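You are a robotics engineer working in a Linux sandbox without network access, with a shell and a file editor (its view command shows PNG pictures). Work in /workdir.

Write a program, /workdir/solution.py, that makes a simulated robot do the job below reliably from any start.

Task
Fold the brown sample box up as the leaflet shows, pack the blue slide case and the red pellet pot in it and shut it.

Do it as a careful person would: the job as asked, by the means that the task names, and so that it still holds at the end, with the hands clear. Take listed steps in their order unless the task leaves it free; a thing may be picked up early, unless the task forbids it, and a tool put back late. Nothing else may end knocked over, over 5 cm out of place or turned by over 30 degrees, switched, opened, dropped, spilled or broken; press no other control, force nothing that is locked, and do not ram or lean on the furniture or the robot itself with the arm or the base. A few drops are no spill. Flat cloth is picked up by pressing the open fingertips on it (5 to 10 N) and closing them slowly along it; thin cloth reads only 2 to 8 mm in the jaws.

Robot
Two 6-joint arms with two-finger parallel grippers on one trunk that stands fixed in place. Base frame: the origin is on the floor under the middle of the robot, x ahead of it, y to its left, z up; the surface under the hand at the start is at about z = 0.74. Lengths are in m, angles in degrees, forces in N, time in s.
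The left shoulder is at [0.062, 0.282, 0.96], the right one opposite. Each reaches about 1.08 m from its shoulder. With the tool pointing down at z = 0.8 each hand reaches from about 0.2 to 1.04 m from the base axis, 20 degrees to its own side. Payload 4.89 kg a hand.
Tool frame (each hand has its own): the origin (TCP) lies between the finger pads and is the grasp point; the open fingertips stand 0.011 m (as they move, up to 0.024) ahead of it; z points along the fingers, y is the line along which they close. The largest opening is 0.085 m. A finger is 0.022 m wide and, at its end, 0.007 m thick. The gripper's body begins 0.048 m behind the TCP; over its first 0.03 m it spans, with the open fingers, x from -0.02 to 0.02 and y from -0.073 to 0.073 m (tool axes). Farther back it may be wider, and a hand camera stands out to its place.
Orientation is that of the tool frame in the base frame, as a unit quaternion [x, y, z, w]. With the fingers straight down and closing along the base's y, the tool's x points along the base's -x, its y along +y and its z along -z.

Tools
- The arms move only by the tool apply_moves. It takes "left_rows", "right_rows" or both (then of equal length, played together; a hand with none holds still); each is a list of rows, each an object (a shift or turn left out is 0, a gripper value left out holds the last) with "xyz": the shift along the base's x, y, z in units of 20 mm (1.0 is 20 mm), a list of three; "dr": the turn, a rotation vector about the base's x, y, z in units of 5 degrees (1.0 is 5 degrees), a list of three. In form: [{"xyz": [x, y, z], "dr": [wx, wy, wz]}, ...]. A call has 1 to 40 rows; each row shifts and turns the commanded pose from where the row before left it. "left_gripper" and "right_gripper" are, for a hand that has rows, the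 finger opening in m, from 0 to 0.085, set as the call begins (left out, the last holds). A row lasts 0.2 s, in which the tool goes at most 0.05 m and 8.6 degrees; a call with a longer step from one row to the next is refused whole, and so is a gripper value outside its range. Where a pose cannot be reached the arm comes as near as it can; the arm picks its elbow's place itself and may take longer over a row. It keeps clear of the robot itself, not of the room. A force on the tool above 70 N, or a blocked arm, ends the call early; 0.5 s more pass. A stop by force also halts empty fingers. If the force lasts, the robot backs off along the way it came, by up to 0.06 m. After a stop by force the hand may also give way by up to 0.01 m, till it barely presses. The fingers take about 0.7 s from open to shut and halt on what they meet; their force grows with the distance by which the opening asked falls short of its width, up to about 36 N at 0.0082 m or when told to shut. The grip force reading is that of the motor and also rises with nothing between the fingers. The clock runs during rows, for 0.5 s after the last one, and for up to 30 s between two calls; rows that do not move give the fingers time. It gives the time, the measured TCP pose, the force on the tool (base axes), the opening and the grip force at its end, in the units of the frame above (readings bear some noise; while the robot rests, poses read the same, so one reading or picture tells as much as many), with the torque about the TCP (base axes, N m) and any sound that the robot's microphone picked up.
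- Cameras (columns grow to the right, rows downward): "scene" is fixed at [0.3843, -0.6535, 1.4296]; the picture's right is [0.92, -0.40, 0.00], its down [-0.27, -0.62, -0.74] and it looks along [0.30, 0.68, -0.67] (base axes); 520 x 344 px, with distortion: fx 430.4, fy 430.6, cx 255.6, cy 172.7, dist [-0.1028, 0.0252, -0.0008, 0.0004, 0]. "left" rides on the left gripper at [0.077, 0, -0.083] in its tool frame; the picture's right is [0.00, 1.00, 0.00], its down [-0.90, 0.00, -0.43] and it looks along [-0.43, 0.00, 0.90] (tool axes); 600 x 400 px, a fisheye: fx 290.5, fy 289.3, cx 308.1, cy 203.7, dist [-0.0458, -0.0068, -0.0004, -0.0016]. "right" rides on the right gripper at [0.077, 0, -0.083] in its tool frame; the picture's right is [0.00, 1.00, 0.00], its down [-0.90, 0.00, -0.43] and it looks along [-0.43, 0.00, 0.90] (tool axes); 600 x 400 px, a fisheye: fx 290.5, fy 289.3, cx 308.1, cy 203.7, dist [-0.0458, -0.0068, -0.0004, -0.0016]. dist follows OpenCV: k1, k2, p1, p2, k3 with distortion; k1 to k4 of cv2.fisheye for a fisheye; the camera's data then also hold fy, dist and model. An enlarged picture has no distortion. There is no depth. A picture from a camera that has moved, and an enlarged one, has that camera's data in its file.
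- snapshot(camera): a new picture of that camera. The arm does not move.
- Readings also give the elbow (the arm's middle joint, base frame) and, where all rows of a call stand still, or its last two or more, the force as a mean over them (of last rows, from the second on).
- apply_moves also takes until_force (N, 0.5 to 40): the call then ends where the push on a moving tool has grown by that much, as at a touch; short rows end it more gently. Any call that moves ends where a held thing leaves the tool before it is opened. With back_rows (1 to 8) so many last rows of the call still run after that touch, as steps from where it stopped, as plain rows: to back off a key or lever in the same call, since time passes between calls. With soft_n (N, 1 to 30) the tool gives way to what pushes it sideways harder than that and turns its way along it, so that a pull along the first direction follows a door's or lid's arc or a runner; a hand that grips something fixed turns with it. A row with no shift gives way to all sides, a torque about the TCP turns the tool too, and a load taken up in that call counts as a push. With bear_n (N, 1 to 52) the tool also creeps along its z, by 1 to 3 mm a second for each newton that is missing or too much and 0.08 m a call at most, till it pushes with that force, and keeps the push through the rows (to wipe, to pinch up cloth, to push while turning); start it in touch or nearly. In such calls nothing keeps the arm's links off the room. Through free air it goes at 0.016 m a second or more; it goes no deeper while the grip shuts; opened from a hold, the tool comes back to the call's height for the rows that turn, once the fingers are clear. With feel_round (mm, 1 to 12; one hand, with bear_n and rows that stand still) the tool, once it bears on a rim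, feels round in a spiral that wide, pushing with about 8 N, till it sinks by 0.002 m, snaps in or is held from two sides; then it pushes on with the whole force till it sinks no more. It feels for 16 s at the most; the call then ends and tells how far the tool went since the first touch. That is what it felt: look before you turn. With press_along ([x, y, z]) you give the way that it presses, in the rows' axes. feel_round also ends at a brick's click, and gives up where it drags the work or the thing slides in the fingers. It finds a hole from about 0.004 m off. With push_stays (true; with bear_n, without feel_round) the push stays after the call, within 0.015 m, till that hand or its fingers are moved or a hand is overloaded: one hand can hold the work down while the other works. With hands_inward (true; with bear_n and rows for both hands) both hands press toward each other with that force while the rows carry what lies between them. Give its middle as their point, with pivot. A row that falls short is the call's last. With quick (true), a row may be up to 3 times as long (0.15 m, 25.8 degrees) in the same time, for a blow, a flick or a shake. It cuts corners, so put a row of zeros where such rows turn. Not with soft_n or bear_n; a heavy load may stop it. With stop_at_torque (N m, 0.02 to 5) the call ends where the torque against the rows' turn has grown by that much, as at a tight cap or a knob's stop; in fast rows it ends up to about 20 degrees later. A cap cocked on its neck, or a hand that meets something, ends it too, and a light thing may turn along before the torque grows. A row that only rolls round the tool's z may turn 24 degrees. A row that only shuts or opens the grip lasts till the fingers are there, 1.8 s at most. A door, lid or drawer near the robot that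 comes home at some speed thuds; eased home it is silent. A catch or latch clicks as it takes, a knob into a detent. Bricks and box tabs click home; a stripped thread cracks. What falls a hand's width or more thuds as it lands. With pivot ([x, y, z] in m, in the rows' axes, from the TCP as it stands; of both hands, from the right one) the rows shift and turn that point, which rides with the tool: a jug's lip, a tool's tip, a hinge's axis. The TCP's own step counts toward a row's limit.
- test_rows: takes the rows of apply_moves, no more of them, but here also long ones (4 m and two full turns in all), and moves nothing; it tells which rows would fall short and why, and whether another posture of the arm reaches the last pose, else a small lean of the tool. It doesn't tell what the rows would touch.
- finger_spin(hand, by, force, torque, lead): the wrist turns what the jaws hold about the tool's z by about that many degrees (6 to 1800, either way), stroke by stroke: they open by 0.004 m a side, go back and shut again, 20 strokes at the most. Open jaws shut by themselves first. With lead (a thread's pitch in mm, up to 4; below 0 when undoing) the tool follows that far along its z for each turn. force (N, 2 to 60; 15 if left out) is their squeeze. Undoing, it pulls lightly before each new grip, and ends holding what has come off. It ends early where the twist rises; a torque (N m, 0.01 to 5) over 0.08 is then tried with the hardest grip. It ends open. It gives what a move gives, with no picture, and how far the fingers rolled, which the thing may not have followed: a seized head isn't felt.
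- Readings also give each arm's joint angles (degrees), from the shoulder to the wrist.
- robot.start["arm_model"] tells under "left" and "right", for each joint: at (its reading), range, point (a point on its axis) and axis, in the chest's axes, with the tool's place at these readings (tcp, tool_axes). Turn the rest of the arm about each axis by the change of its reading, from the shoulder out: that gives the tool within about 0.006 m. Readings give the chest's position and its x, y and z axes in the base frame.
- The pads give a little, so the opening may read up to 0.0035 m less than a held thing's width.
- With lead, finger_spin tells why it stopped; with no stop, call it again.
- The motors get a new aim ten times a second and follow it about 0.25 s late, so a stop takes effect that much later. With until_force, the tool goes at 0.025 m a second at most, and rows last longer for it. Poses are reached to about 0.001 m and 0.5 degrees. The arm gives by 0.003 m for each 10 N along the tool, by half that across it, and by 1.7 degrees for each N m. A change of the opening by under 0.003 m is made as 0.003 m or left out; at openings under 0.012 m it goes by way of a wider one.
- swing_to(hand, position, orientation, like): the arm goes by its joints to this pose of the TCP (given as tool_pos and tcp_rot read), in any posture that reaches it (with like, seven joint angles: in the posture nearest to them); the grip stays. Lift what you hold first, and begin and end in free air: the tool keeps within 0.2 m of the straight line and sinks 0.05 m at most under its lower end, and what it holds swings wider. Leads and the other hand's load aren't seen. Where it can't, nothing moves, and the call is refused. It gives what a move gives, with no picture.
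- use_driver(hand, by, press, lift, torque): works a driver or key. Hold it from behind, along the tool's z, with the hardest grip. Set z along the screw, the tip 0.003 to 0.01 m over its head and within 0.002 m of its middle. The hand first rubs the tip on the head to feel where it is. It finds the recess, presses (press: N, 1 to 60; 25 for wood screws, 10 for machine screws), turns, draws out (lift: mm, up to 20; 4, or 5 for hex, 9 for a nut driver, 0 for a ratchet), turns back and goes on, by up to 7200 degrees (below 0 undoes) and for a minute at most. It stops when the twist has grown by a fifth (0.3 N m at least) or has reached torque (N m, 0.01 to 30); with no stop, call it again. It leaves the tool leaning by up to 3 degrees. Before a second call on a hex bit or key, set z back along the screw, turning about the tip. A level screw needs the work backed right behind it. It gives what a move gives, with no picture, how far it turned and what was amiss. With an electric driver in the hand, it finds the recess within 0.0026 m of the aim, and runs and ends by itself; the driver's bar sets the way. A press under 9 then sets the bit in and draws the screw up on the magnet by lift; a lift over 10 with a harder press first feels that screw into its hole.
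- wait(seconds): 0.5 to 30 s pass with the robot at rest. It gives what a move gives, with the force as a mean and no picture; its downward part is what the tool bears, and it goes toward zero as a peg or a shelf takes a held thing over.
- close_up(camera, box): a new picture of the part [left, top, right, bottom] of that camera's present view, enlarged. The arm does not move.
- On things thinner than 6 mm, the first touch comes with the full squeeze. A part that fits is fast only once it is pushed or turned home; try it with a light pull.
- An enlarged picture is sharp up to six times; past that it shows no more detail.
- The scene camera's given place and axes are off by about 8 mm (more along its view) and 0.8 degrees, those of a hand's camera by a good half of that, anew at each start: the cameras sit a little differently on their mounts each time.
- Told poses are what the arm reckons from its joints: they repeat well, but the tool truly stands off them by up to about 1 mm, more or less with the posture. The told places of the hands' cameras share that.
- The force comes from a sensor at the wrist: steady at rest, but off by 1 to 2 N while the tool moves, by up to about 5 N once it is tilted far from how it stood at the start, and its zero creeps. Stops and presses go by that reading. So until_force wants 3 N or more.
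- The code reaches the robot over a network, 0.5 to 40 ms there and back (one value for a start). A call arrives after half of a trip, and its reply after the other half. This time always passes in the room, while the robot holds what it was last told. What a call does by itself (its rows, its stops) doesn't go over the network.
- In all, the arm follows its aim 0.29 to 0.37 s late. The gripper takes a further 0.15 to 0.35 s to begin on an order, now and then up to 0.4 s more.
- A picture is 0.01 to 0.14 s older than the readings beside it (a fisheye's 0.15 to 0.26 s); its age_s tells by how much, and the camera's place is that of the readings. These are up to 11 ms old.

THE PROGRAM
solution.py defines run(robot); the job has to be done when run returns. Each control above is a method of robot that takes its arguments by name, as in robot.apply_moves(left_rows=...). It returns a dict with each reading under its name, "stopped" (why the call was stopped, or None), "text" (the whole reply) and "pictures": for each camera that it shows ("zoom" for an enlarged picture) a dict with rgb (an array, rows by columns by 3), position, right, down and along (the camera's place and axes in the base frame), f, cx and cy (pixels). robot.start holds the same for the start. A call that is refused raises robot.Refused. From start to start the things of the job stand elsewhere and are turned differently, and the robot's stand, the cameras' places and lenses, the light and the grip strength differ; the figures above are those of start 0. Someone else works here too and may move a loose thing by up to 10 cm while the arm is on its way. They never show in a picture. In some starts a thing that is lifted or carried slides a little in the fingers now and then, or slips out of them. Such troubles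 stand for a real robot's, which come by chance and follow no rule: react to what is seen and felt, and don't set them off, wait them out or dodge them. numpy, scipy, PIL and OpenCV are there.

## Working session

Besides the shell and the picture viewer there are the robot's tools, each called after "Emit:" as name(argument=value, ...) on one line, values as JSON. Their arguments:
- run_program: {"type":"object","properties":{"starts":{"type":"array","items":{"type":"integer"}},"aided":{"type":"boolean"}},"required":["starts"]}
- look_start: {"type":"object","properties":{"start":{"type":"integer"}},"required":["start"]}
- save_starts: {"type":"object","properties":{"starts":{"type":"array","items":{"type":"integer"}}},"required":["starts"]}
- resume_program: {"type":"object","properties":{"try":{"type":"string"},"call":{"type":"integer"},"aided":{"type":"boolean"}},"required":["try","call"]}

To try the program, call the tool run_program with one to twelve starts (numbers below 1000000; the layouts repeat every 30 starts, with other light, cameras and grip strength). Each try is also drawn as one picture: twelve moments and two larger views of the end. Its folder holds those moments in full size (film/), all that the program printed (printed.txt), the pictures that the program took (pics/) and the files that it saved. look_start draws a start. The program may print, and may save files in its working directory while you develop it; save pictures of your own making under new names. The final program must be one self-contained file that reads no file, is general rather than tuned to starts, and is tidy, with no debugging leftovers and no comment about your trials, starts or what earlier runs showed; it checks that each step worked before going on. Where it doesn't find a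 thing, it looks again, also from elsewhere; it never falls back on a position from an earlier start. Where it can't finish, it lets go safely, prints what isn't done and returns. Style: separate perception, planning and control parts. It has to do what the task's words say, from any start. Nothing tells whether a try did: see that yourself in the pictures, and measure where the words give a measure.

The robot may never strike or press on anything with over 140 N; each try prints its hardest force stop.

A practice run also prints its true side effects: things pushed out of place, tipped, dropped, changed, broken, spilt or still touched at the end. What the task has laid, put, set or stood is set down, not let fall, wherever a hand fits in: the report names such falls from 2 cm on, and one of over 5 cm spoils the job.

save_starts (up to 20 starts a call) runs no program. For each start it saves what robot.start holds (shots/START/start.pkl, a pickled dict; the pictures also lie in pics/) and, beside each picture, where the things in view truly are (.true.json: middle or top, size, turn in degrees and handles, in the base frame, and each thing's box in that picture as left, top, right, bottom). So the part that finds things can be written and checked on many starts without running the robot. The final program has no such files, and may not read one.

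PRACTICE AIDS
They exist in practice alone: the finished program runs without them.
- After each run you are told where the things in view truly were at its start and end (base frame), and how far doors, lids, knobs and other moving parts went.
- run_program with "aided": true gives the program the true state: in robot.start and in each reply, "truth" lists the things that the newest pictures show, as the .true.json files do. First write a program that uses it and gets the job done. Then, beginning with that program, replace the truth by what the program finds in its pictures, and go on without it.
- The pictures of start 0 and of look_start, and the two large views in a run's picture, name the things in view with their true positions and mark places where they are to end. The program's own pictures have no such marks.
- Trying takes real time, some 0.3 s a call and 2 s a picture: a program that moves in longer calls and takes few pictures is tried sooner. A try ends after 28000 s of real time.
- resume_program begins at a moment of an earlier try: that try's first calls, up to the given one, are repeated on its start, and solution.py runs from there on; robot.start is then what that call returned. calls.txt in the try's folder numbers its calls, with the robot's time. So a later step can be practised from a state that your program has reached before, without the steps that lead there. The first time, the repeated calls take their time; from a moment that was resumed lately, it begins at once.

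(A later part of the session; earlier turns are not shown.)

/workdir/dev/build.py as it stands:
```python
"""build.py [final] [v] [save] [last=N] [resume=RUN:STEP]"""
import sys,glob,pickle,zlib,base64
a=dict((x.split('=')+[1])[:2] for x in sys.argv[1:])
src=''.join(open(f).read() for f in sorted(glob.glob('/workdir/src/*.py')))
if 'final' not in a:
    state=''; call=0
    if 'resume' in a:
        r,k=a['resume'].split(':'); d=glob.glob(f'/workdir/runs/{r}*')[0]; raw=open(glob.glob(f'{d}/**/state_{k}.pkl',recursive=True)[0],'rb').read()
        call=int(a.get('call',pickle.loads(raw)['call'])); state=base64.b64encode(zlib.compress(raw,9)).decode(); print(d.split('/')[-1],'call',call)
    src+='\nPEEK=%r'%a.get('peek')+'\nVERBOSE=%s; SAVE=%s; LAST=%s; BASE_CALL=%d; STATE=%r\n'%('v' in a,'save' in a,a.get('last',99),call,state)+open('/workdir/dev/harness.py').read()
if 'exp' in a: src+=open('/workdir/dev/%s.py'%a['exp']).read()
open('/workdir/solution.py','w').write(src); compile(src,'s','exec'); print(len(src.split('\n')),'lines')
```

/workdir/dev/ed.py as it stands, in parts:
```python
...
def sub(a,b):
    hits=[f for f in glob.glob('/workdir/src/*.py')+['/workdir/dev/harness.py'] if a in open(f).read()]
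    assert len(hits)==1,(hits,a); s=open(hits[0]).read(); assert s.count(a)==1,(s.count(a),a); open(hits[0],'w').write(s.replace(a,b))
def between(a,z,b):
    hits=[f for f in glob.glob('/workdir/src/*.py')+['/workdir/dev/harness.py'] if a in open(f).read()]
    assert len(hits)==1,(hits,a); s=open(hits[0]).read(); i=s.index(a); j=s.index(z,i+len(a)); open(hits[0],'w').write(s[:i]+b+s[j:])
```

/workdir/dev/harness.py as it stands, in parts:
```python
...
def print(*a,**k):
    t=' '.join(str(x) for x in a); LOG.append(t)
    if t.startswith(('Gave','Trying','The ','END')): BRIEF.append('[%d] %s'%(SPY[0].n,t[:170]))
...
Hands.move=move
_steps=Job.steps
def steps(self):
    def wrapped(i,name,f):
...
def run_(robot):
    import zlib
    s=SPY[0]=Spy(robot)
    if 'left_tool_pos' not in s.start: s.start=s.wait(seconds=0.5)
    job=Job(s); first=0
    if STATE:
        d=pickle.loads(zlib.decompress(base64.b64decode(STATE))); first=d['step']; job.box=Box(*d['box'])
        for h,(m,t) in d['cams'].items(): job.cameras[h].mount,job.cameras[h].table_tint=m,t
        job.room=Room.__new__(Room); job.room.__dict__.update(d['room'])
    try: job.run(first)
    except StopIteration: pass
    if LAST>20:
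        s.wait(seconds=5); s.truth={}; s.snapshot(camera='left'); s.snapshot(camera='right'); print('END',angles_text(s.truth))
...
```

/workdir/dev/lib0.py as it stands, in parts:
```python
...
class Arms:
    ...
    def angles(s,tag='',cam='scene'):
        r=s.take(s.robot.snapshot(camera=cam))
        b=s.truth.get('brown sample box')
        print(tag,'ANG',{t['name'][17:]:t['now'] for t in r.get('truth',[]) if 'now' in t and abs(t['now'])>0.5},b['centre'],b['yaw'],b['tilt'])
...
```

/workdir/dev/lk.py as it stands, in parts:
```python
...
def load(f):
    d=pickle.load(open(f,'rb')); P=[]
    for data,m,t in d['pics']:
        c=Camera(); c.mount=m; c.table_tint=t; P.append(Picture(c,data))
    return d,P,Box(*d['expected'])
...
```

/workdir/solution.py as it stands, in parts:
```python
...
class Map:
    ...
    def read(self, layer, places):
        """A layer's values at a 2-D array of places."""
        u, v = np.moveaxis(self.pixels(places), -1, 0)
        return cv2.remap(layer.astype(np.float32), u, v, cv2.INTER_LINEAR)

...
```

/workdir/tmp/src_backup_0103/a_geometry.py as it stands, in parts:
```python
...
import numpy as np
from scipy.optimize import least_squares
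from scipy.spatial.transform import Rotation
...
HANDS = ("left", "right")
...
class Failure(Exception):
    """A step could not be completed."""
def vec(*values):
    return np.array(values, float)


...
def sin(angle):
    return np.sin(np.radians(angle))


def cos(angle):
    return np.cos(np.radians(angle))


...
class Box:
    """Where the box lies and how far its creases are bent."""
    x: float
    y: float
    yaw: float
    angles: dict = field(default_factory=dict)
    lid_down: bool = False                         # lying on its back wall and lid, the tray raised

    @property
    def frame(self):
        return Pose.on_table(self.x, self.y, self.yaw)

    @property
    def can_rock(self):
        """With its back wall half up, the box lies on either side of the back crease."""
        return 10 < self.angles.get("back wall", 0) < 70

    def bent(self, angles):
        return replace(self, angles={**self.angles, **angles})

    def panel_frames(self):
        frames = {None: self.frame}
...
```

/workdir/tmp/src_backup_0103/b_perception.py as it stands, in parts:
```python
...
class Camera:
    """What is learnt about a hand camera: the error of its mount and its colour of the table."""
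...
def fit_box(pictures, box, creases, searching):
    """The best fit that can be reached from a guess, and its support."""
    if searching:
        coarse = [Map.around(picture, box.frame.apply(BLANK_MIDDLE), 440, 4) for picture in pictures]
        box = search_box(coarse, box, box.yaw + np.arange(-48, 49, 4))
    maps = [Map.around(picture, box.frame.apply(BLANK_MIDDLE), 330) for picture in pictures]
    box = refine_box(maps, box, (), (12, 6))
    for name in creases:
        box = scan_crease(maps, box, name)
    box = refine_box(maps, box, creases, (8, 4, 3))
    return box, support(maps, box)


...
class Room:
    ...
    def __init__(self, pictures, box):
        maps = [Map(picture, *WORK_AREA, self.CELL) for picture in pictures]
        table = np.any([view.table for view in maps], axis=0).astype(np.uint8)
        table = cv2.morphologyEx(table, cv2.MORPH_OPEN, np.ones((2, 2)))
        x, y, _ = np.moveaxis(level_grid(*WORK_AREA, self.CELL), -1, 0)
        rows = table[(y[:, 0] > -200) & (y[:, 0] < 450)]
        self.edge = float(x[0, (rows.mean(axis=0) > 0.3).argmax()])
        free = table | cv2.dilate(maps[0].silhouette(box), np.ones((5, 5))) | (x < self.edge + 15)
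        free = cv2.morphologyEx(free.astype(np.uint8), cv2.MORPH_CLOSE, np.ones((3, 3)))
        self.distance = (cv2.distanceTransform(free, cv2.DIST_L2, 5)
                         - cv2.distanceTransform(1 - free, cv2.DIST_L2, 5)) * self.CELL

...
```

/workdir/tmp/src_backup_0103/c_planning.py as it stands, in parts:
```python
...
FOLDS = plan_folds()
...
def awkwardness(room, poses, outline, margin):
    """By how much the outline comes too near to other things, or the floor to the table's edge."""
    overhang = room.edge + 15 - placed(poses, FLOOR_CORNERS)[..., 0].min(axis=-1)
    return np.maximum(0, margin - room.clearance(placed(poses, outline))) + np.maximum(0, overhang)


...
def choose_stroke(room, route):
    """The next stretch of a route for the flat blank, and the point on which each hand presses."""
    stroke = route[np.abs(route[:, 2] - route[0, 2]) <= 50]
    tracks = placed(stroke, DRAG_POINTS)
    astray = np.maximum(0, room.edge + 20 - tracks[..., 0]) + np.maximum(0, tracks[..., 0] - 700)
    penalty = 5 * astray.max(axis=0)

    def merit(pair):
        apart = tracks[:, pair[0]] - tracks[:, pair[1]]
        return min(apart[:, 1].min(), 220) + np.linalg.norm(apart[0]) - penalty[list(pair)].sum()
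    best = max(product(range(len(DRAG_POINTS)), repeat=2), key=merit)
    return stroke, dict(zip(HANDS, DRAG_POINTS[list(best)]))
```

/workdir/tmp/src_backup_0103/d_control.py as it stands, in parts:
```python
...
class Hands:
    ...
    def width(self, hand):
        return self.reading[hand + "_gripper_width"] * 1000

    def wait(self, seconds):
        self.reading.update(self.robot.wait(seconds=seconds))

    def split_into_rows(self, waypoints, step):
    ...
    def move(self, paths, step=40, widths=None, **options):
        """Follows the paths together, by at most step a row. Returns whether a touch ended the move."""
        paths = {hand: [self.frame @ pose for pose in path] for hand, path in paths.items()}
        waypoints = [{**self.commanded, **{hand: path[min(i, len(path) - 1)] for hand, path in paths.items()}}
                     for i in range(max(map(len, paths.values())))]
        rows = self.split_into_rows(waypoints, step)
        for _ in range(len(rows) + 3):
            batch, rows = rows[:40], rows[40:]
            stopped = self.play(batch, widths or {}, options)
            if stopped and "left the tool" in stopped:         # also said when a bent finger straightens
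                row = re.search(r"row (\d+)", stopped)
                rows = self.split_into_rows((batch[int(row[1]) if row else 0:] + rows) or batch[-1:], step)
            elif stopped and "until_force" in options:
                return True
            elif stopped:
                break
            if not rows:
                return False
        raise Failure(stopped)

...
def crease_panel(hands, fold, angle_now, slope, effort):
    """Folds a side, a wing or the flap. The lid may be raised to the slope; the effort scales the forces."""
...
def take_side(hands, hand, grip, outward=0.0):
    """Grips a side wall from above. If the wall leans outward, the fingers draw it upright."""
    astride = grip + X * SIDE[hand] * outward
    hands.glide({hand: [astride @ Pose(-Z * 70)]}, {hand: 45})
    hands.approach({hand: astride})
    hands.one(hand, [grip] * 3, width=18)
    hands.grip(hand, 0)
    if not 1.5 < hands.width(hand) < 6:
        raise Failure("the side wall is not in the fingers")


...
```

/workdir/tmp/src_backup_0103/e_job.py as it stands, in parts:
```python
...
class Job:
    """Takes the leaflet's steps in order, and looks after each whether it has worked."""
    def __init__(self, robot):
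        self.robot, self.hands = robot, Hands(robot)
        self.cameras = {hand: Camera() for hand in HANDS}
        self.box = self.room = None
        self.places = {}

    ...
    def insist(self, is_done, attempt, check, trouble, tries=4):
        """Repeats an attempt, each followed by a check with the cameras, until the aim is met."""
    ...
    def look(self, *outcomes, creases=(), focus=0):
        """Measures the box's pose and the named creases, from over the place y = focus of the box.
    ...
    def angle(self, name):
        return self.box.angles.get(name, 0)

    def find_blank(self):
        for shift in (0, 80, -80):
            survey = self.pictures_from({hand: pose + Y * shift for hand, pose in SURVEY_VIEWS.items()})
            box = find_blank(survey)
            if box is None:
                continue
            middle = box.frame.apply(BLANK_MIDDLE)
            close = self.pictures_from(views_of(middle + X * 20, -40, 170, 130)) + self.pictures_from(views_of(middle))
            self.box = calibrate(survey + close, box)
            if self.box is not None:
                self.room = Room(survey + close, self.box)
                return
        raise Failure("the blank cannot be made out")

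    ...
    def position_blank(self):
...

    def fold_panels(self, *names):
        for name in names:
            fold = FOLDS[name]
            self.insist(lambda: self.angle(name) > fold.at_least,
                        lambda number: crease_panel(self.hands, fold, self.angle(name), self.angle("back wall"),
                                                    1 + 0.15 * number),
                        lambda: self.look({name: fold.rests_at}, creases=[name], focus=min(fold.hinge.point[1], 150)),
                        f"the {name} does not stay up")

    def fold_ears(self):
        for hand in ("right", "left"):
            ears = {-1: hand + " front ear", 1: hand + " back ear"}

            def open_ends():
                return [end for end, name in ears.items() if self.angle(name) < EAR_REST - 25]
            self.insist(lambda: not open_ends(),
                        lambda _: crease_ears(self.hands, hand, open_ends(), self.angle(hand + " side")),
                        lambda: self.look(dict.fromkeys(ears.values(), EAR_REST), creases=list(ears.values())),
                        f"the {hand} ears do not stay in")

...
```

View /workdir/tmp/a.png

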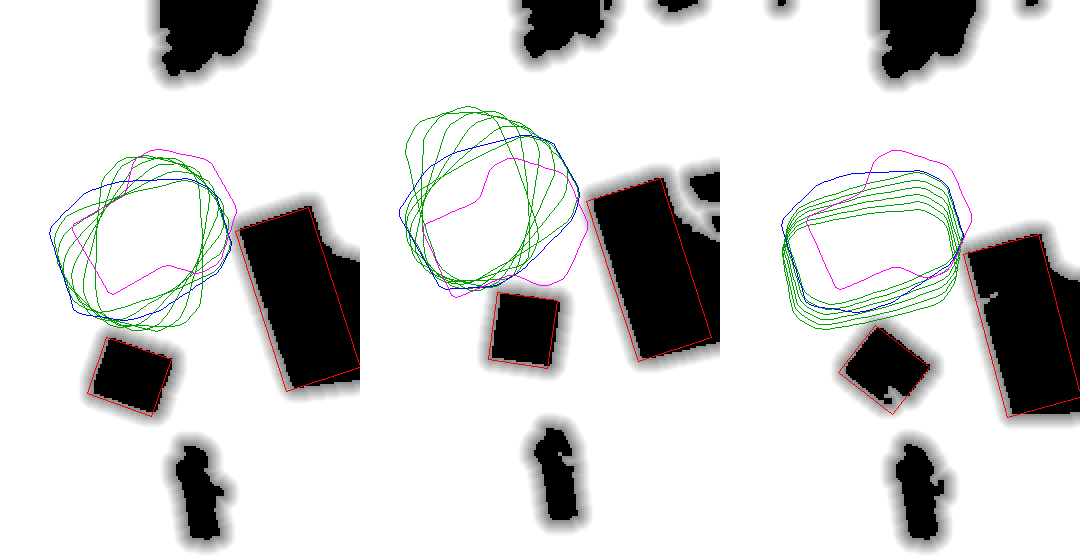

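```bash
cd /workdir; python3 - <<'E'
import sys; sys.path.insert(0,'dev')
from ed import *
sub("table = cv2.morphologyEx(table, cv2.MORPH_OPEN, np.ones((2, 2)))","table = cv2.morphologyEx(table, cv2.MORPH_OPEN, np.ones((3, 3)))")
sub("(x < self.edge + 15)","(x < self.edge + 20)")
sub("""        self.distance = (cv2.distanceTransform(free, cv2.DIST_L2, 5)
                         - cv2.distanceTransform(1 - free, cv2.DIST_L2, 5)) * self.CELL""","""        self.distance = (cv2.distanceTransform(free, cv2.DIST_L2, 5) - free
                         - cv2.distanceTransform(1 - free, cv2.DIST_L2, 5)) * self.CELL""")
sub("overhang = room.edge + 15 -","overhang = room.edge + 20 -")
sub("np.maximum(0, room.edge + 20 - tracks[..., 0])","np.maximum(0, room.edge + 25 - tracks[..., 0])")
sub("box.yaw + np.arange(-48, 49, 4)","box.yaw + np.arange(-90, 91, 5)")
sub("""        for shift in (0, 80, -80):
            survey""","""        for shift in (0, 80, -80):
            self.cameras = {hand: Camera() for hand in HANDS}
            survey""")
sub("""        self.cameras = {hand: Camera() for hand in HANDS}
        self.box = self.room = None""","""        self.cameras = self.box = self.room = None""")
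sub("""        rows = self.split_into_rows(waypoints, step)
        for _""","""        rows = self.split_into_rows(waypoints, step)
        holding = [hand for hand in HANDS if self.holds_card(hand) and not widths]
        for _""")
sub("""            if stopped and "left the tool" in stopped:         # also""","""            if stopped and not all(self.holds_card(hand) for hand in holding):
                raise Failure("the card has slipped out of the fingers")
            if stopped and "left the tool" in stopped:         # also""")
sub("""    def wait(self, seconds):
        self.reading.update(self.robot.wait(seconds=seconds))
""","""    def holds_card(self, hand):
        return 1.5 < self.width(hand) < 6
""")
sub("    if not 1.5 < hands.width(hand) < 6:\n","    if not hands.holds_card(hand):\n")
between("    def fold_panels(self, *names):","    def fold_ears(self):",'''    def fold_panel(self, name):
        fold = FOLDS[name]

        def attempt(number):
            if self.box.is_flat:
                self.position_blank()
            self.hands.frame = self.box.frame
            crease_panel(self.hands, fold, self.angle(name), self.angle("back wall"), 1 + 0.15 * number)
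        self.insist(lambda: self.angle(name) > fold.at_least, attempt,
                    lambda: self.look({name: fold.rests_at}, creases=[name], focus=min(fold.hinge.point[1], 150)),
                    f"the {name} does not stay up")

    def fold_panels(self, *names):
        for name in names:
            self.fold_panel(name)

''')
sub('''    @property
    def can_rock(self):''','''    @property
    def is_flat(self):
        return all(angle < 10 for angle in self.angles.values())

    @property
    def can_rock(self):''')
E
grep -n "\.wait(" src/*.py; cat dev/ed.py; grep -n "def fold_ears" -B3 -A3 src/e_job.py
```

```text
import glob
def sub(a,b):
    hits=[f for f in glob.glob('/workdir/src/*.py')+['/workdir/dev/harness.py'] if a in open(f).read()]
    assert len(hits)==1,(hits,a); s=open(hits[0]).read(); assert s.count(a)==1,(s.count(a),a); open(hits[0],'w').write(s.replace(a,b))
def between(a,z,b):
    hits=[f for f in glob.glob('/workdir/src/*.py')+['/workdir/dev/harness.py'] if a in open(f).read()]
    assert len(hits)==1,(hits,a); s=open(hits[0]).read(); i=s.index(a); j=s.index(z,i+len(a)); open(hits[0],'w').write(s[:i]+b+s[j:])
139-        for name in names:
140-            self.fold_panel(name)
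141-
142:    def fold_ears(self):
143-        for hand in ("right", "left"):
144-            ears = {-1: hand + " front ear", 1: hand + " back ear"}
145-
```

```bash
cd /workdir; python3 - <<'E'
import sys; sys.path.insert(0,'dev')
from ed import *
sub("_steps=Job.steps\n","""_insist=Job.insist; RNG=np.random.default_rng(); HIT=set()
def insist(self,is_done,attempt,check,trouble,**k):
    def bad(n):
        if INJECT and trouble not in HIT and 'item' not in trouble and n==0 and RNG.random()<INJECT:
            HIT.add(trouble); a=RNG.uniform(0,360); d=RNG.uniform(25,80)*vec(cos(a),sin(a),0); e=self.box.frame.R@d
            self.box=replace(self.box,x=self.box.x+e[0],y=self.box.y+e[1]); self.hands.frame=self.box.frame
            print('The estimate is shifted by %s (box frame) before: %s'%(d[:2],trouble))
        attempt(n)
    return _insist(self,is_done,bad,check,trouble,**k)
Job.insist=insist
_steps=Job.steps
""")
E
sed -i "s/src+='\\\\nPEEK=%r'%a.get('peek')/src+='\\\\nINJECT=%s'%a.get('inject',0)+'\\\\nPEEK=%r'%a.get('peek')/" dev/build.py; grep -n INJECT dev/build.py; python3 dev/build.py v save inject=0.3; python3 tmp/room.py runs/064_start8 >/dev/null
```

```text
10:    src+='\nINJECT=%s'%a.get('inject',0)+'\nPEEK=%r'%a.get('peek')+'\nVERBOSE=%s; SAVE=%s; LAST=%s; BASE_CALL=%d; STATE=%r\n'%('v' in a,'save' in a,a.get('last',99),call,state)+open('/workdir/dev/harness.py').read()
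1669 lines
```

Emit:
run_program(starts=[31,32,33,34,35], aided=true)

```text
start 31: the program crashed; ended at 0 s after 0 calls; force stops 0; side effects: none; picture: runs/065_start31/film.png
truly, at the start (base frame, m): brown sample box middle [0.472, 0.139, 0.741], turned -105.0 degrees; blue slide case middle [0.569, -0.28, 0.753], turned -143.0 degrees; brown sample box inside top [0.473, 0.138, 0.743], turned -105.0 degrees; red pellet pot middle [0.528, -0.218, 0.753], turned -157.0 degrees; grey sample tray middle [0.547, -0.247, 0.744], turned -147.0 degrees; brown sample box left back ear middle [0.584, 0.224, 0.741], turned to 0.0 degrees (shut 90.0, open 0.0); brown sample box left lid wing middle [0.664, 0.193, 0.741], turned to 0.0 degrees (shut 90.0, open 0.0); brown sample box left side middle [0.501, 0.247, 0.741], turned to 0.0 degrees (shut 90.0, open 0.0); brown sample box right back ear middle [0.526, 0.008, 0.741], turned to 0.0 degrees (shut 90.0, open 0.0); brown sample box back wall middle [0.556, 0.116, 0.741], turned to -0.0 degrees (shut 90.0, open 0.0); brown sample box right lid wing middle [0.611, -0.005, 0.741], turned to 0.0 degrees (shut 90.0, open 0.0); brown sample box lid middle [0.635, 0.095, 0.741], turned to -0.0 degrees (shut 90.0, open 0.0); brown sample box left front ear middle [0.415, 0.27, 0.741], turned to -0.0 degrees (shut 90.0, open 0.0); brown sample box right side middle [0.442, 0.031, 0.741], turned to 0.0 degrees (shut 90.0, open 0.0); brown sample box lid flap middle [0.71, 0.075, 0.741], turned to 0.0 degrees (shut 90.0, open 0.0); sample box leaflet middle [0.867, -0.103, 0.873], turned -94.0 degrees
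truly, at the end (base frame, m): brown sample box middle [0.472, 0.139, 0.741], turned -105.0 degrees; blue slide case middle [0.569, -0.28, 0.753], turned -143.0 degrees; brown sample box inside top [0.473, 0.138, 0.743], turned -105.0 degrees; red pellet pot middle [0.528, -0.218, 0.753], turned -157.0 degrees; grey sample tray middle [0.547, -0.247, 0.744], turned -147.0 degrees; brown sample box left back ear middle [0.584, 0.224, 0.741], turned to 0.0 degrees (shut 90.0, open 0.0); brown sample box left lid wing middle [0.664, 0.193, 0.741], turned to 0.0 degrees (shut 90.0, open 0.0); brown sample box left side middle [0.501, 0.247, 0.741], turned to 0.0 degrees (shut 90.0, open 0.0); brown sample box right back ear middle [0.526, 0.008, 0.741], turned to 0.0 degrees (shut 90.0, open 0.0); brown sample box back wall middle [0.556, 0.116, 0.741], turned to -0.0 degrees (shut 90.0, open 0.0); brown sample box right lid wing middle [0.611, -0.005, 0.741], turned to 0.0 degrees (shut 90.0, open 0.0); brown sample box lid middle [0.635, 0.095, 0.741], turned to -0.0 degrees (shut 90.0, open 0.0); brown sample box left front ear middle [0.415, 0.27, 0.741], turned to -0.0 degrees (shut 90.0, open 0.0); brown sample box right side middle [0.442, 0.031, 0.741], turned to 0.0 degrees (shut 90.0, open 0.0); brown sample box lid flap middle [0.71, 0.075, 0.741], turned to 0.0 degrees (shut 90.0, open 0.0); sample box leaflet middle [0.867, -0.103, 0.873], turned -94.0 degrees
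truly, parts that move: brown sample box left back ear turns from 90 (shut) to 0 (open) degrees: 0 at the start, 0 to 0 on the way, 0 at the end; brown sample box left lid wing turns from 90 (shut) to 0 (open) degrees: 0 at the start, 0 to 0 on the way, 0 at the end; brown sample box left side turns from 90 (shut) to 0 (open) degrees: 0 at the start, 0 to 0 on the way, 0 at the end; brown sample box right back ear turns from 90 (shut) to 0 (open) degrees: 0 at the start, 0 to 0 on the way, 0 at the end; brown sample box back wall turns from 90 (shut) to 0 (open) degrees: -0 at the start, -0 to -0 on the way, -0 at the end; brown sample box right lid wing turns from 90 (shut) to 0 (open) degrees: 0 at the start, 0 to 0 on the way, 0 at the end; brown sample box lid turns from 90 (shut) to 0 (open) degrees: -0 at the start, -0 to -0 on the way, -0 at the end; brown sample box left front ear turns from 90 (shut) to 0 (open) degrees: -0 at the start, -0 to -0 on the way, -0 at the end

Traceback (most recent call last):
  File "solution.py", line 1646, in run
    try: run_(robot)
         ~~~~^^^^^^^
  File "solution.py", line 1657, in run_
    try: job.run(first)
         ~~~~~~~^^^^^^^
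  File "solution.py", line 1353, in run
    step()
    ~~~~^^
  File "solution.py", line 1637, in g
    pickle.dump(dict(step=i,call=s.n,box=b and (b.x,b.y,b.yaw,b.angles,b.lid_down),cams={h:(c.mount,c.table_tint) for h,c in self.cameras.items()},room=self.room and {k:(v.astype(np.int16) if isinstance(v,np.ndarray) else v) for k,v in self.room.__dict__.items()}),open('state_%d.pkl'%i,'wb'))
                                                                                                                             ^^^^^^^^^^^^^^^^^^
AttributeError: 'NoneType' object has no attribute 'items'

start 32: the program crashed; ended at 0 s after 0 calls; force stops 0; side effects: none; picture: runs/065_start32/film.png
truly, at the start (base frame, m): brown sample box middle [0.486, 0.233, 0.741], turned -58.0 degrees; blue slide case middle [0.373, -0.03, 0.753], turned 21.0 degrees; brown sample box inside top [0.488, 0.234, 0.743], turned -58.0 degrees; red pellet pot middle [0.394, -0.102, 0.753], turned 7.0 degrees; brown sample box left lid wing middle [0.578, 0.411, 0.741], turned to 0.0 degrees (shut 90.0, open 0.0); brown sample box left back ear middle [0.5, 0.374, 0.741], turned to 0.0 degrees (shut 90.0, open 0.0); brown sample box lid middle [0.63, 0.323, 0.741], turned to 0.0 degrees (shut 90.0, open 0.0); grey sample tray middle [0.384, -0.068, 0.744], turned 17.0 degrees; brown sample box back wall middle [0.56, 0.28, 0.741], turned to -0.0 degrees (shut 90.0, open 0.0); brown sample box lid flap middle [0.696, 0.364, 0.741], turned to 0.0 degrees (shut 90.0, open 0.0); brown sample box left side middle [0.427, 0.328, 0.741], turned to 0.0 degrees (shut 90.0, open 0.0); brown sample box right front ear middle [0.471, 0.091, 0.741], turned to -0.0 degrees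 (shut 90.0, open 0.0); brown sample box right lid wing middle [0.686, 0.238, 0.741], turned to 0.0 degrees (shut 90.0, open 0.0); yellow lens cloth middle [0.63, -0.382, 0.762], its own corners [[0.596, -0.302, 0.741], [0.586, -0.374, 0.758], [0.646, -0.515, 0.741], [0.599, -0.399, 0.768]], 18% lying open; brown sample box right side middle [0.546, 0.138, 0.741], turned to 0.0 degrees (shut 90.0, open 0.0); brown sample box right back ear middle [0.619, 0.184, 0.741], turned to 0.0 degrees (shut 90.0, open 0.0)
truly, at the end (base frame, m): brown sample box middle [0.486, 0.233, 0.741], turned -58.0 degrees; blue slide case middle [0.373, -0.03, 0.753], turned 21.0 degrees; brown sample box inside top [0.488, 0.234, 0.743], turned -58.0 degrees; red pellet pot middle [0.394, -0.102, 0.753], turned 7.0 degrees; brown sample box left lid wing middle [0.578, 0.411, 0.741], turned to 0.0 degrees (shut 90.0, open 0.0); brown sample box left back ear middle [0.5, 0.374, 0.741], turned to 0.0 degrees (shut 90.0, open 0.0); brown sample box lid middle [0.63, 0.323, 0.741], turned to 0.0 degrees (shut 90.0, open 0.0); grey sample tray middle [0.384, -0.068, 0.744], turned 17.0 degrees; brown sample box back wall middle [0.56, 0.28, 0.741], turned to -0.0 degrees (shut 90.0, open 0.0); brown sample box lid flap middle [0.696, 0.364, 0.741], turned to 0.0 degrees (shut 90.0, open 0.0); brown sample box left side middle [0.427, 0.328, 0.741], turned to 0.0 degrees (shut 90.0, open 0.0); brown sample box right front ear middle [0.471, 0.091, 0.741], turned to -0.0 degrees (shut 90.0, open 0.0); brown sample box right lid wing middle [0.686, 0.238, 0.741], turned to 0.0 degrees (shut 90.0, open 0.0); yellow lens cloth middle [0.63, -0.382, 0.762], its own corners [[0.596, -0.302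, 0.741], [0.586, -0.374, 0.758], [0.646, -0.515, 0.741], [0.599, -0.399, 0.768]], 18% lying open; brown sample box right side middle [0.546, 0.138, 0.741], turned to 0.0 degrees (shut 90.0, open 0.0); brown sample box right back ear middle [0.619, 0.184, 0.741], turned to 0.0 degrees (shut 90.0, open 0.0)
truly, parts that move: brown sample box left lid wing turns from 90 (shut) to 0 (open) degrees: 0 at the start, 0 to 0 on the way, 0 at the end; brown sample box left back ear turns from 90 (shut) to 0 (open) degrees: 0 at the start, 0 to 0 on the way, 0 at the end; brown sample box lid turns from 90 (shut) to 0 (open) degrees: 0 at the start, 0 to 0 on the way, 0 at the end; brown sample box back wall turns from 90 (shut) to 0 (open) degrees: -0 at the start, -0 to -0 on the way, -0 at the end; brown sample box lid flap turns from 90 (shut) to 0 (open) degrees: 0 at the start, 0 to 0 on the way, 0 at the end; brown sample box left side turns from 90 (shut) to 0 (open) degrees: 0 at the start, 0 to 0 on the way, 0 at the end; brown sample box right front ear turns from 90 (shut) to 0 (open) degrees: -0 at the start, -0 to -0 on the way, -0 at the end; brown sample box right lid wing turns from 90 (shut) to 0 (open) degrees: 0 at the start, 0 to 0 on the way, 0 at the end

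Traceback (most recent call last):
  File "solution.py", line 1646, in run
    try: run_(robot)
         ~~~~^^^^^^^
  File "solution.py", line 1657, in run_
    try: job.run(first)
         ~~~~~~~^^^^^^^
  File "solution.py", line 1353, in run
    step()
    ~~~~^^
  File "solution.py", line 1637, in g
    pickle.dump(dict(step=i,call=s.n,box=b and (b.x,b.y,b.yaw,b.angles,b.lid_down),cams={h:(c.mount,c.table_tint) for h,c in self.cameras.items()},room=self.room and {k:(v.astype(np.int16) if isinstance(v,np.ndarray) else v) for k,v in self.room.__dict__.items()}),open('state_%d.pkl'%i,'wb'))
                                                                                                                             ^^^^^^^^^^^^^^^^^^
AttributeError: 'NoneType' object has no attribute 'items'

start 33: the program crashed; ended at 0 s after 0 calls; force stops 0; side effects: none; picture: runs/065_start33/film.png
truly, at the start (base frame, m): brown sample box middle [0.517, 0.191, 0.741], turned -31.0 degrees; blue slide case middle [0.423, -0.081, 0.753], turned 73.0 degrees; brown sample box inside top [0.517, 0.192, 0.743], turned -31.0 degrees; red pellet pot middle [0.493, -0.109, 0.753], turned 59.0 degrees; brown sample box lid middle [0.603, 0.336, 0.741], turned to 0.0 degrees (shut 90.0, open 0.0); brown sample box lid flap middle [0.643, 0.403, 0.741], turned to 0.0 degrees (shut 90.0, open 0.0); brown sample box right lid wing middle [0.692, 0.286, 0.741], turned to 0.0 degrees (shut 90.0, open 0.0); brown sample box back wall middle [0.561, 0.266, 0.741], turned to -0.0 degrees (shut 90.0, open 0.0); brown sample box right back ear middle [0.657, 0.208, 0.741], turned to 0.0 degrees (shut 90.0, open 0.0); brown sample box left lid wing middle [0.517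, 0.391, 0.741], turned to 0.0 degrees (shut 90.0, open 0.0); brown sample box left back ear middle [0.465, 0.322, 0.741], turned to 0.0 degrees (shut 90.0, open 0.0); grey sample tray middle [0.461, -0.096, 0.744], turned 69.0 degrees; brown sample box right side middle [0.613, 0.134, 0.741], turned to 0.0 degrees (shut 90.0, open 0.0); brown sample box right front ear middle [0.567, 0.057, 0.741], turned to -0.0 degrees (shut 90.0, open 0.0); brown sample box left side middle [0.42, 0.248, 0.741], turned to 0.0 degrees (shut 90.0, open 0.0); brown sample box inner wall middle [0.448, 0.075, 0.741], turned to 0.0 degrees (shut 90.0, open 0.0)
truly, at the end (base frame, m): brown sample box middle [0.517, 0.191, 0.741], turned -31.0 degrees; blue slide case middle [0.423, -0.081, 0.753], turned 73.0 degrees; brown sample box inside top [0.517, 0.192, 0.743], turned -31.0 degrees; red pellet pot middle [0.493, -0.109, 0.753], turned 59.0 degrees; brown sample box lid middle [0.603, 0.336, 0.741], turned to 0.0 degrees (shut 90.0, open 0.0); brown sample box lid flap middle [0.643, 0.403, 0.741], turned to 0.0 degrees (shut 90.0, open 0.0); brown sample box right lid wing middle [0.692, 0.286, 0.741], turned to 0.0 degrees (shut 90.0, open 0.0); brown sample box back wall middle [0.561, 0.266, 0.741], turned to -0.0 degrees (shut 90.0, open 0.0); brown sample box right back ear middle [0.657, 0.208, 0.741], turned to 0.0 degrees (shut 90.0, open 0.0); brown sample box left lid wing middle [0.517, 0.391, 0.741], turned to 0.0 degrees (shut 90.0, open 0.0); brown sample box left back ear middle [0.465, 0.322, 0.741], turned to 0.0 degrees (shut 90.0, open 0.0); grey sample tray middle [0.461, -0.096, 0.744], turned 69.0 degrees; brown sample box right side middle [0.613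, 0.134, 0.741], turned to 0.0 degrees (shut 90.0, open 0.0); brown sample box right front ear middle [0.567, 0.057, 0.741], turned to -0.0 degrees (shut 90.0, open 0.0); brown sample box left side middle [0.42, 0.248, 0.741], turned to 0.0 degrees (shut 90.0, open 0.0); brown sample box inner wall middle [0.448, 0.075, 0.741], turned to 0.0 degrees (shut 90.0, open 0.0)
truly, parts that move: brown sample box lid turns from 90 (shut) to 0 (open) degrees: 0 at the start, 0 to 0 on the way, 0 at the end; brown sample box lid flap turns from 90 (shut) to 0 (open) degrees: 0 at the start, 0 to 0 on the way, 0 at the end; brown sample box right lid wing turns from 90 (shut) to 0 (open) degrees: 0 at the start, 0 to 0 on the way, 0 at the end; brown sample box back wall turns from 90 (shut) to 0 (open) degrees: -0 at the start, -0 to -0 on the way, -0 at the end; brown sample box right back ear turns from 90 (shut) to 0 (open) degrees: 0 at the start, 0 to 0 on the way, 0 at the end; brown sample box left lid wing turns from 90 (shut) to 0 (open) degrees: 0 at the start, 0 to 0 on the way, 0 at the end; brown sample box left back ear turns from 90 (shut) to 0 (open) degrees: 0 at the start, 0 to 0 on the way, 0 at the end; brown sample box right side turns from 90 (shut) to 0 (open) degrees: 0 at the start, 0 to 0 on the way, 0 at the end

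Traceback (most recent call last):
  File "solution.py", line 1646, in run
    try: run_(robot)
         ~~~~^^^^^^^
  File "solution.py", line 1657, in run_
    try: job.run(first)
         ~~~~~~~^^^^^^^
  File "solution.py", line 1353, in run
    step()
    ~~~~^^
  File "solution.py", line 1637, in g
    pickle.dump(dict(step=i,call=s.n,box=b and (b.x,b.y,b.yaw,b.angles,b.lid_down),cams={h:(c.mount,c.table_tint) for h,c in self.cameras.items()},room=self.room and {k:(v.astype(np.int16) if isinstance(v,np.ndarray) else v) for k,v in self.room.__dict__.items()}),open('state_%d.pkl'%i,'wb'))
                                                                                                                             ^^^^^^^^^^^^^^^^^^
AttributeError: 'NoneType' object has no attribute 'items'

start 34: the program crashed; ended at 0 s after 0 calls; force stops 0; side effects: none; picture: runs/065_start34/film.png
truly, at the start (base frame, m): brown sample box middle [0.567, 0.259, 0.741], turned -95.0 degrees; blue slide case middle [0.517, 0.024, 0.753], turned 33.0 degrees; brown sample box inside top [0.568, 0.259, 0.743], turned -95.0 degrees; red pellet pot middle [0.553, -0.041, 0.753], turned 19.0 degrees; brown sample box left back ear middle [0.663, 0.362, 0.741], turned to 0.0 degrees (shut 90.0, open 0.0); brown sample box left lid wing middle [0.747, 0.344, 0.741], turned to 0.0 degrees (shut 90.0, open 0.0); grey sample tray middle [0.536, -0.011, 0.744], turned 29.0 degrees; brown sample box left side middle [0.577, 0.371, 0.741], turned to 0.0 degrees (shut 90.0, open 0.0); brown sample box back wall middle [0.654, 0.251, 0.741], turned to -0.0 degrees (shut 90.0, open 0.0); brown sample box lid middle [0.735, 0.243, 0.741], turned to -0.0 degrees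 (shut 90.0, open 0.0); brown sample box left front ear middle [0.489, 0.379, 0.741], turned to -0.0 degrees (shut 90.0, open 0.0); brown sample box lid flap middle [0.812, 0.235, 0.741], turned to 0.0 degrees (shut 90.0, open 0.0); brown sample box front wall middle [0.48, 0.267, 0.741], turned to -0.0 degrees (shut 90.0, open 0.0); brown sample box right side middle [0.556, 0.147, 0.741], turned to 0.0 degrees (shut 90.0, open 0.0); brown sample box wall top middle [0.456, 0.27, 0.741], turned to -0.0 degrees (shut 90.0, open 0.0); brown sample box right back ear middle [0.642, 0.139, 0.741], turned to 0.0 degrees (shut 90.0, open 0.0)
truly, at the end (base frame, m): brown sample box middle [0.567, 0.259, 0.741], turned -95.0 degrees; blue slide case middle [0.517, 0.024, 0.753], turned 33.0 degrees; brown sample box inside top [0.568, 0.259, 0.743], turned -95.0 degrees; red pellet pot middle [0.553, -0.041, 0.753], turned 19.0 degrees; brown sample box left back ear middle [0.663, 0.362, 0.741], turned to 0.0 degrees (shut 90.0, open 0.0); brown sample box left lid wing middle [0.747, 0.344, 0.741], turned to 0.0 degrees (shut 90.0, open 0.0); grey sample tray middle [0.536, -0.011, 0.744], turned 29.0 degrees; brown sample box left side middle [0.577, 0.371, 0.741], turned to 0.0 degrees (shut 90.0, open 0.0); brown sample box back wall middle [0.654, 0.251, 0.741], turned to -0.0 degrees (shut 90.0, open 0.0); brown sample box lid middle [0.735, 0.243, 0.741], turned to -0.0 degrees (shut 90.0, open 0.0); brown sample box left front ear middle [0.489, 0.379, 0.741], turned to -0.0 degrees (shut 90.0, open 0.0); brown sample box lid flap middle [0.812, 0.235, 0.741], turned to 0.0 degrees (shut 90.0, open 0.0); brown sample box front wall middle [0.48, 0.267, 0.741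], turned to -0.0 degrees (shut 90.0, open 0.0); brown sample box right side middle [0.556, 0.147, 0.741], turned to 0.0 degrees (shut 90.0, open 0.0); brown sample box wall top middle [0.456, 0.27, 0.741], turned to -0.0 degrees (shut 90.0, open 0.0); brown sample box right back ear middle [0.642, 0.139, 0.741], turned to 0.0 degrees (shut 90.0, open 0.0)
truly, parts that move: brown sample box left back ear turns from 90 (shut) to 0 (open) degrees: 0 at the start, 0 to 0 on the way, 0 at the end; brown sample box left lid wing turns from 90 (shut) to 0 (open) degrees: 0 at the start, 0 to 0 on the way, 0 at the end; brown sample box left side turns from 90 (shut) to 0 (open) degrees: 0 at the start, 0 to 0 on the way, 0 at the end; brown sample box back wall turns from 90 (shut) to 0 (open) degrees: -0 at the start, -0 to -0 on the way, -0 at the end; brown sample box lid turns from 90 (shut) to 0 (open) degrees: -0 at the start, -0 to -0 on the way, -0 at the end; brown sample box left front ear turns from 90 (shut) to 0 (open) degrees: -0 at the start, -0 to -0 on the way, -0 at the end; brown sample box lid flap turns from 90 (shut) to 0 (open) degrees: 0 at the start, 0 to 0 on the way, 0 at the end; brown sample box front wall turns from 90 (shut) to 0 (open) degrees: -0 at the start, -0 to -0 on the way, -0 at the end

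Traceback (most recent call last):
  File "solution.py", line 1646, in run
    try: run_(robot)
         ~~~~^^^^^^^
  File "solution.py", line 1657, in run_
    try: job.run(first)
         ~~~~~~~^^^^^^^
  File "solution.py", line 1353, in run
    step()
    ~~~~^^
  File "solution.py", line 1637, in g
    pickle.dump(dict(step=i,call=s.n,box=b and (b.x,b.y,b.yaw,b.angles,b.lid_down),cams={h:(c.mount,c.table_tint) for h,c in self.cameras.items()},room=self.room and {k:(v.astype(np.int16) if isinstance(v,np.ndarray) else v) for k,v in self.room.__dict__.items()}),open('state_%d.pkl'%i,'wb'))
                                                                                                                             ^^^^^^^^^^^^^^^^^^
AttributeError: 'NoneType' object has no attribute 'items'

start 35: the program crashed; ended at 0 s after 0 calls; force stops 0; side effects: none; picture: runs/065_start35/film.png
truly, at the start (base frame, m): brown sample box middle [0.502, 0.227, 0.741], turned 6.0 degrees; blue slide case middle [0.458, -0.103, 0.753], turned 131.0 degrees; brown sample box inside top [0.501, 0.229, 0.743], turned 6.0 degrees; red pellet pot middle [0.518, -0.057, 0.753], turned 117.0 degrees; yellow lens cloth middle [0.63, -0.382, 0.762], its own corners [[0.596, -0.302, 0.741], [0.586, -0.374, 0.758], [0.646, -0.515, 0.741], [0.599, -0.399, 0.768]], 18% lying open; brown sample box back wall middle [0.492, 0.314, 0.741], turned to -0.0 degrees (shut 90.0, open 0.0); brown sample box lid middle [0.483, 0.396, 0.741], turned to 0.0 degrees (shut 90.0, open 0.0); brown sample box right lid wing middle [0.584, 0.409, 0.741], turned to 0.0 degrees (shut 90.0, open 0.0); brown sample box right back ear middle [0.603, 0.326, 0.741], turned to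 0.0 degrees (shut 90.0, open 0.0); brown sample box lid flap middle [0.475, 0.473, 0.741], turned to 0.0 degrees (shut 90.0, open 0.0); brown sample box left lid wing middle [0.381, 0.387, 0.741], turned to 0.0 degrees (shut 90.0, open 0.0); brown sample box left back ear middle [0.381, 0.301, 0.741], turned to 0.0 degrees (shut 90.0, open 0.0); grey sample tray middle [0.49, -0.078, 0.744], turned 127.0 degrees; brown sample box right side middle [0.613, 0.24, 0.741], turned to 0.0 degrees (shut 90.0, open 0.0); sample box leaflet middle [0.887, 0.018, 0.873], turned -95.0 degrees; brown sample box left side middle [0.39, 0.215, 0.741], turned to 0.0 degrees (shut 90.0, open 0.0)
truly, at the end (base frame, m): brown sample box middle [0.502, 0.227, 0.741], turned 6.0 degrees; blue slide case middle [0.458, -0.103, 0.753], turned 131.0 degrees; brown sample box inside top [0.501, 0.229, 0.743], turned 6.0 degrees; red pellet pot middle [0.518, -0.057, 0.753], turned 117.0 degrees; yellow lens cloth middle [0.63, -0.382, 0.762], its own corners [[0.596, -0.302, 0.741], [0.586, -0.374, 0.758], [0.646, -0.515, 0.741], [0.599, -0.399, 0.768]], 18% lying open; brown sample box back wall middle [0.492, 0.314, 0.741], turned to -0.0 degrees (shut 90.0, open 0.0); brown sample box lid middle [0.483, 0.396, 0.741], turned to 0.0 degrees (shut 90.0, open 0.0); brown sample box right lid wing middle [0.584, 0.409, 0.741], turned to 0.0 degrees (shut 90.0, open 0.0); brown sample box right back ear middle [0.603, 0.326, 0.741], turned to 0.0 degrees (shut 90.0, open 0.0); brown sample box lid flap middle [0.475, 0.473, 0.741], turned to 0.0 degrees (shut 90.0, open 0.0); brown sample box left lid wing middle [0.381, 0.387, 0.741], turned to 0.0 degrees (shut 90.0, open 0.0); brown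 sample box left back ear middle [0.381, 0.301, 0.741], turned to 0.0 degrees (shut 90.0, open 0.0); grey sample tray middle [0.49, -0.078, 0.744], turned 127.0 degrees; brown sample box right side middle [0.613, 0.24, 0.741], turned to 0.0 degrees (shut 90.0, open 0.0); sample box leaflet middle [0.887, 0.018, 0.873], turned -95.0 degrees; brown sample box left side middle [0.39, 0.215, 0.741], turned to 0.0 degrees (shut 90.0, open 0.0)
truly, parts that move: brown sample box back wall turns from 90 (shut) to 0 (open) degrees: -0 at the start, -0 to -0 on the way, -0 at the end; brown sample box lid turns from 90 (shut) to 0 (open) degrees: 0 at the start, 0 to 0 on the way, 0 at the end; brown sample box right lid wing turns from 90 (shut) to 0 (open) degrees: 0 at the start, 0 to 0 on the way, 0 at the end; brown sample box right back ear turns from 90 (shut) to 0 (open) degrees: 0 at the start, 0 to 0 on the way, 0 at the end; brown sample box lid flap turns from 90 (shut) to 0 (open) degrees: 0 at the start, 0 to 0 on the way, 0 at the end; brown sample box left lid wing turns from 90 (shut) to 0 (open) degrees: 0 at the start, 0 to 0 on the way, 0 at the end; brown sample box left back ear turns from 90 (shut) to 0 (open) degrees: 0 at the start, 0 to 0 on the way, 0 at the end; brown sample box right side turns from 90 (shut) to 0 (open) degrees: 0 at the start, 0 to 0 on the way, 0 at the end

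Traceback (most recent call last):
  File "solution.py", line 1646, in run
    try: run_(robot)
         ~~~~^^^^^^^
  File "solution.py", line 1657, in run_
    try: job.run(first)
         ~~~~~~~^^^^^^^
  File "solution.py", line 1353, in run
    step()
    ~~~~^^
  File "solution.py", line 1637, in g
    pickle.dump(dict(step=i,call=s.n,box=b and (b.x,b.y,b.yaw,b.angles,b.lid_down),cams={h:(c.mount,c.table_tint) for h,c in self.cameras.items()},room=self.room and {k:(v.astype(np.int16) if isinstance(v,np.ndarray) else v) for k,v in self.room.__dict__.items()}),open('state_%d.pkl'%i,'wb'))
                                                                                                                             ^^^^^^^^^^^^^^^^^^
AttributeError: 'NoneType' object has no attribute 'items'
```

```bash
cd /workdir; python3 - <<'E'
import sys; sys.path.insert(0,'dev')
from ed import *
sub("""        self.cameras = self.box = self.room = None
        self.places = {}""","""        self.box = self.room = None
        self.cameras, self.places = {}, {}""")
s=open('dev/harness.py').read()
s=s.replace("for h,(m,t) in d['cams'].items(): job.cameras[h].mount,job.cameras[h].table_tint=m,t","for h,(m,t) in d['cams'].items(): c=job.cameras[h]=Camera(); c.mount,c.table_tint=m,t")
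open('dev/harness.py','w').write(s)
E
cat > dev/smoke.py <<'E'
"""replays the first pictures of a run through solution.py with an ideal arm; stops after the first step's pictures run out"""
import sys,glob,json,pickle,runpy,os,numpy as np
from PIL import Image
from scipy.spatial.transform import Rotation as R
d=sys.argv[1]; s=int(d.split('start')[1])%30
start=pickle.load(open(f'/workdir/shots/{s}/start.pkl','rb'))
pics=sorted(f for f in glob.glob(f'/workdir/{d}/pics/*.png') if not os.path.basename(f).startswith('000'))[:6]
class Done(Exception): pass
class Robot:
    class Refused(Exception): pass
    def __init__(s): s.start=start; s.r={k:v for k,v in start.items() if k!='pictures'}; s.n=0
    def apply_moves(s,**k):
        s.n+=1
        for h in('left','right'):
            for row in k[h+'_rows']:
                s.r[h+'_tool_pos']=np.array(s.r[h+'_tool_pos'])+np.array(row['xyz'])*.02
                s.r[h+'_tcp_rot']=(R.from_rotvec(np.radians(5*np.array(row['dr'])))*R.from_quat(s.r[h+'_tcp_rot'])).as_quat()
            if h+'_gripper' in k: s.r[h+'_gripper_width']=k[h+'_gripper']
        return dict(s.r,stopped=None,text='time_s: 1')
    def snapshot(s,camera):
        if not pics: raise Done
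        f=pics.pop(0); p=json.load(open(f[:-3]+'json')); p['rgb']=np.array(Image.open(f))[...,:3]
        return dict(pictures={camera:p})
os.makedirs('/workdir/tmp/smoke',exist_ok=True); os.chdir('/workdir/tmp/smoke'); r=Robot()
try: runpy.run_path('/workdir/solution.py')['run'](r)
except Done: print('smoke ok after',r.n,'moves')
E
python3 dev/build.py v save inject=0.3; python3 dev/smoke.py runs/064_start8; grep edge tmp/smoke/log.txt;  python3 dev/smoke.py runs/064_start12; grep edge tmp/smoke/log.txt; grep " edge" runs/064_start12/log.txt; python3 dev/smoke.py runs/064_start9; grep edge tmp/smoke/log.txt; grep " edge" runs/064_start9/log.txt
```

```text
1669 lines
[9] The estimate is shifted by [-23.5 -33.6] (box frame) before: the blank does not follow the hands
smoke ok after 9 moves
  edge 275.0 mounts [ 0.9 -3.6  3.2 -0.   0.6 -0. ] [ 4.   1.5  2.9 -0.1  0.2  0.2] spots [455. 130. -78.] [425. 160. -60.] [520. 100.   0.]

smoke ok after 9 moves
  edge 275.0 mounts [ 2.2  2.8 -5.2 -0.  -0.6  0. ] [ 3.1 -1.6  3.4 -0.2  0.3 -0. ] spots [435. 230. -60.] [395. 150. -66.] [520. 160.   0.]
  edge 280.0 mounts [ 2.2  2.8 -5.2 -0.  -0.6  0. ] [ 3.1 -1.6  3.4 -0.2  0.3 -0. ] spots [445. 230. -60.] [405. 150. -66.] [520. 160.   0.]

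smoke ok after 9 moves
  edge 325.0 mounts [ 0.2 -3.   2.8 -0.1 -0.1  0.1] [ 1.9  3.7  4.4  0.1 -0.3 -0.2] spots [505. 210. -72.] [495. 160. -72.] [520. 140.   0.]
  edge 290.0 mounts [ 0.2 -3.   2.8 -0.1 -0.1  0.1] [ 1.9  3.7  4.4  0.1 -0.3 -0.2] spots [505. 210. -72.] [495. 160. -72.] [520. 140.   0.]
```

```bash
cd /workdir; python3 - <<'E'
import sys; sys.path.insert(0,'dev')
from ed import *
sub("""        table = np.any([view.table for view in maps], axis=0).astype(np.uint8)
        table = cv2.morphologyEx(table, cv2.MORPH_OPEN, np.ones((3, 3)))""","""        table = binary_opening(np.any([view.table for view in maps], axis=0), np.ones((2, 2)))""")
sub("from scipy.optimize import","from scipy.ndimage import binary_opening\nfrom scipy.optimize import")
E
python3 dev/build.py v save inject=0.3; for s in 8 12 9 0 19 43; do python3 dev/smoke.py runs/064_start$s >/dev/null; grep edge tmp/smoke/log.txt | cut -c1-14,80-; grep " edge " runs/064_start$s/log.txt | head -1| cut -c1-14,80-; done
```

```text
1669 lines
  edge 275.0 m0.2] spots [455. 130. -78.] [425. 160. -60.] [520. 100.   0.]
  edge 280.0 m0.2] spots [465. 130. -72.] [435. 160. -60.] [520. 100.   0.]
  edge 275.0 m0. ] spots [435. 230. -60.] [395. 150. -66.] [520. 160.   0.]
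  edge 280.0 m0. ] spots [445. 230. -60.] [405. 150. -66.] [520. 160.   0.]
  edge 270.0 m0.2] spots [515. 210. -72.] [495. 160. -72.] [520. 140.   0.]
  edge 290.0 m0.2] spots [505. 210. -72.] [495. 160. -72.] [520. 140.   0.]
  edge 375.0 m0.1] spots [495. 150. -72.] [485. 150. -72.] [520. 100.   0.]
  edge 325.0 m0. ] spots [495. 150. -72.] [485. 150. -72.] [520. 100.   0.]
  edge 330.0 m0. ] spots [495. 150. -72.] [485. 150. -72.] [520. 100.   0.]
  edge 275.0 m0.1] spots [475. 160. -72.] [455. 170. -66.] [520. 100.   0.]
  edge 280.0 m0.1] spots [485. 160. -72.] [465. 170. -66.] [520. 100.   0.]
```

```bash
cd /workdir; head -5 runs/064_start0/log.txt | cut -c1-200; python3 dev/smoke.py runs/064_start0; head -5 tmp/smoke/log.txt | cut -c1-200; grep -h " edge " runs/06*/log.txt runs/05*/log.txt | cut -c1-12 | sort | uniq -c
```

```text
== 0 find the blank (call 0, 0 s real)
[18] found [ 516.8  130.4 -107.7] err [ 0.8 -0.4  0.5] tilt 0 |  | true 
  edge 375.0 mounts [-0.4  1.2 -3.  -0.1  0.2 -0.7] [ 1.  -3.8 -1.8 -0.3 -0.1 -0.1] spots [495. 150. -72.] [485. 150. -72.] [520. 100.   0.]
== 1 slide the blank to where both hands reach it (call 18, 31 s real)
    [19] l [635.2 209.5  62.3] e[ 0.7 -0.9  0.3] F[ 0.2  0.1 -0.3] w0.0 r [397.6  50.7  62.2] e[-1.5  0.4  0.2] F[ 0.4 -0.5  1.2] w0.0

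smoke ok after 4 moves
== 0 find the blank (call 0, 0 s real)
      3   edge 280.0
      1   edge 290.0
      4   edge 330.0
      4   edge 375.0
      1 Trying again
```

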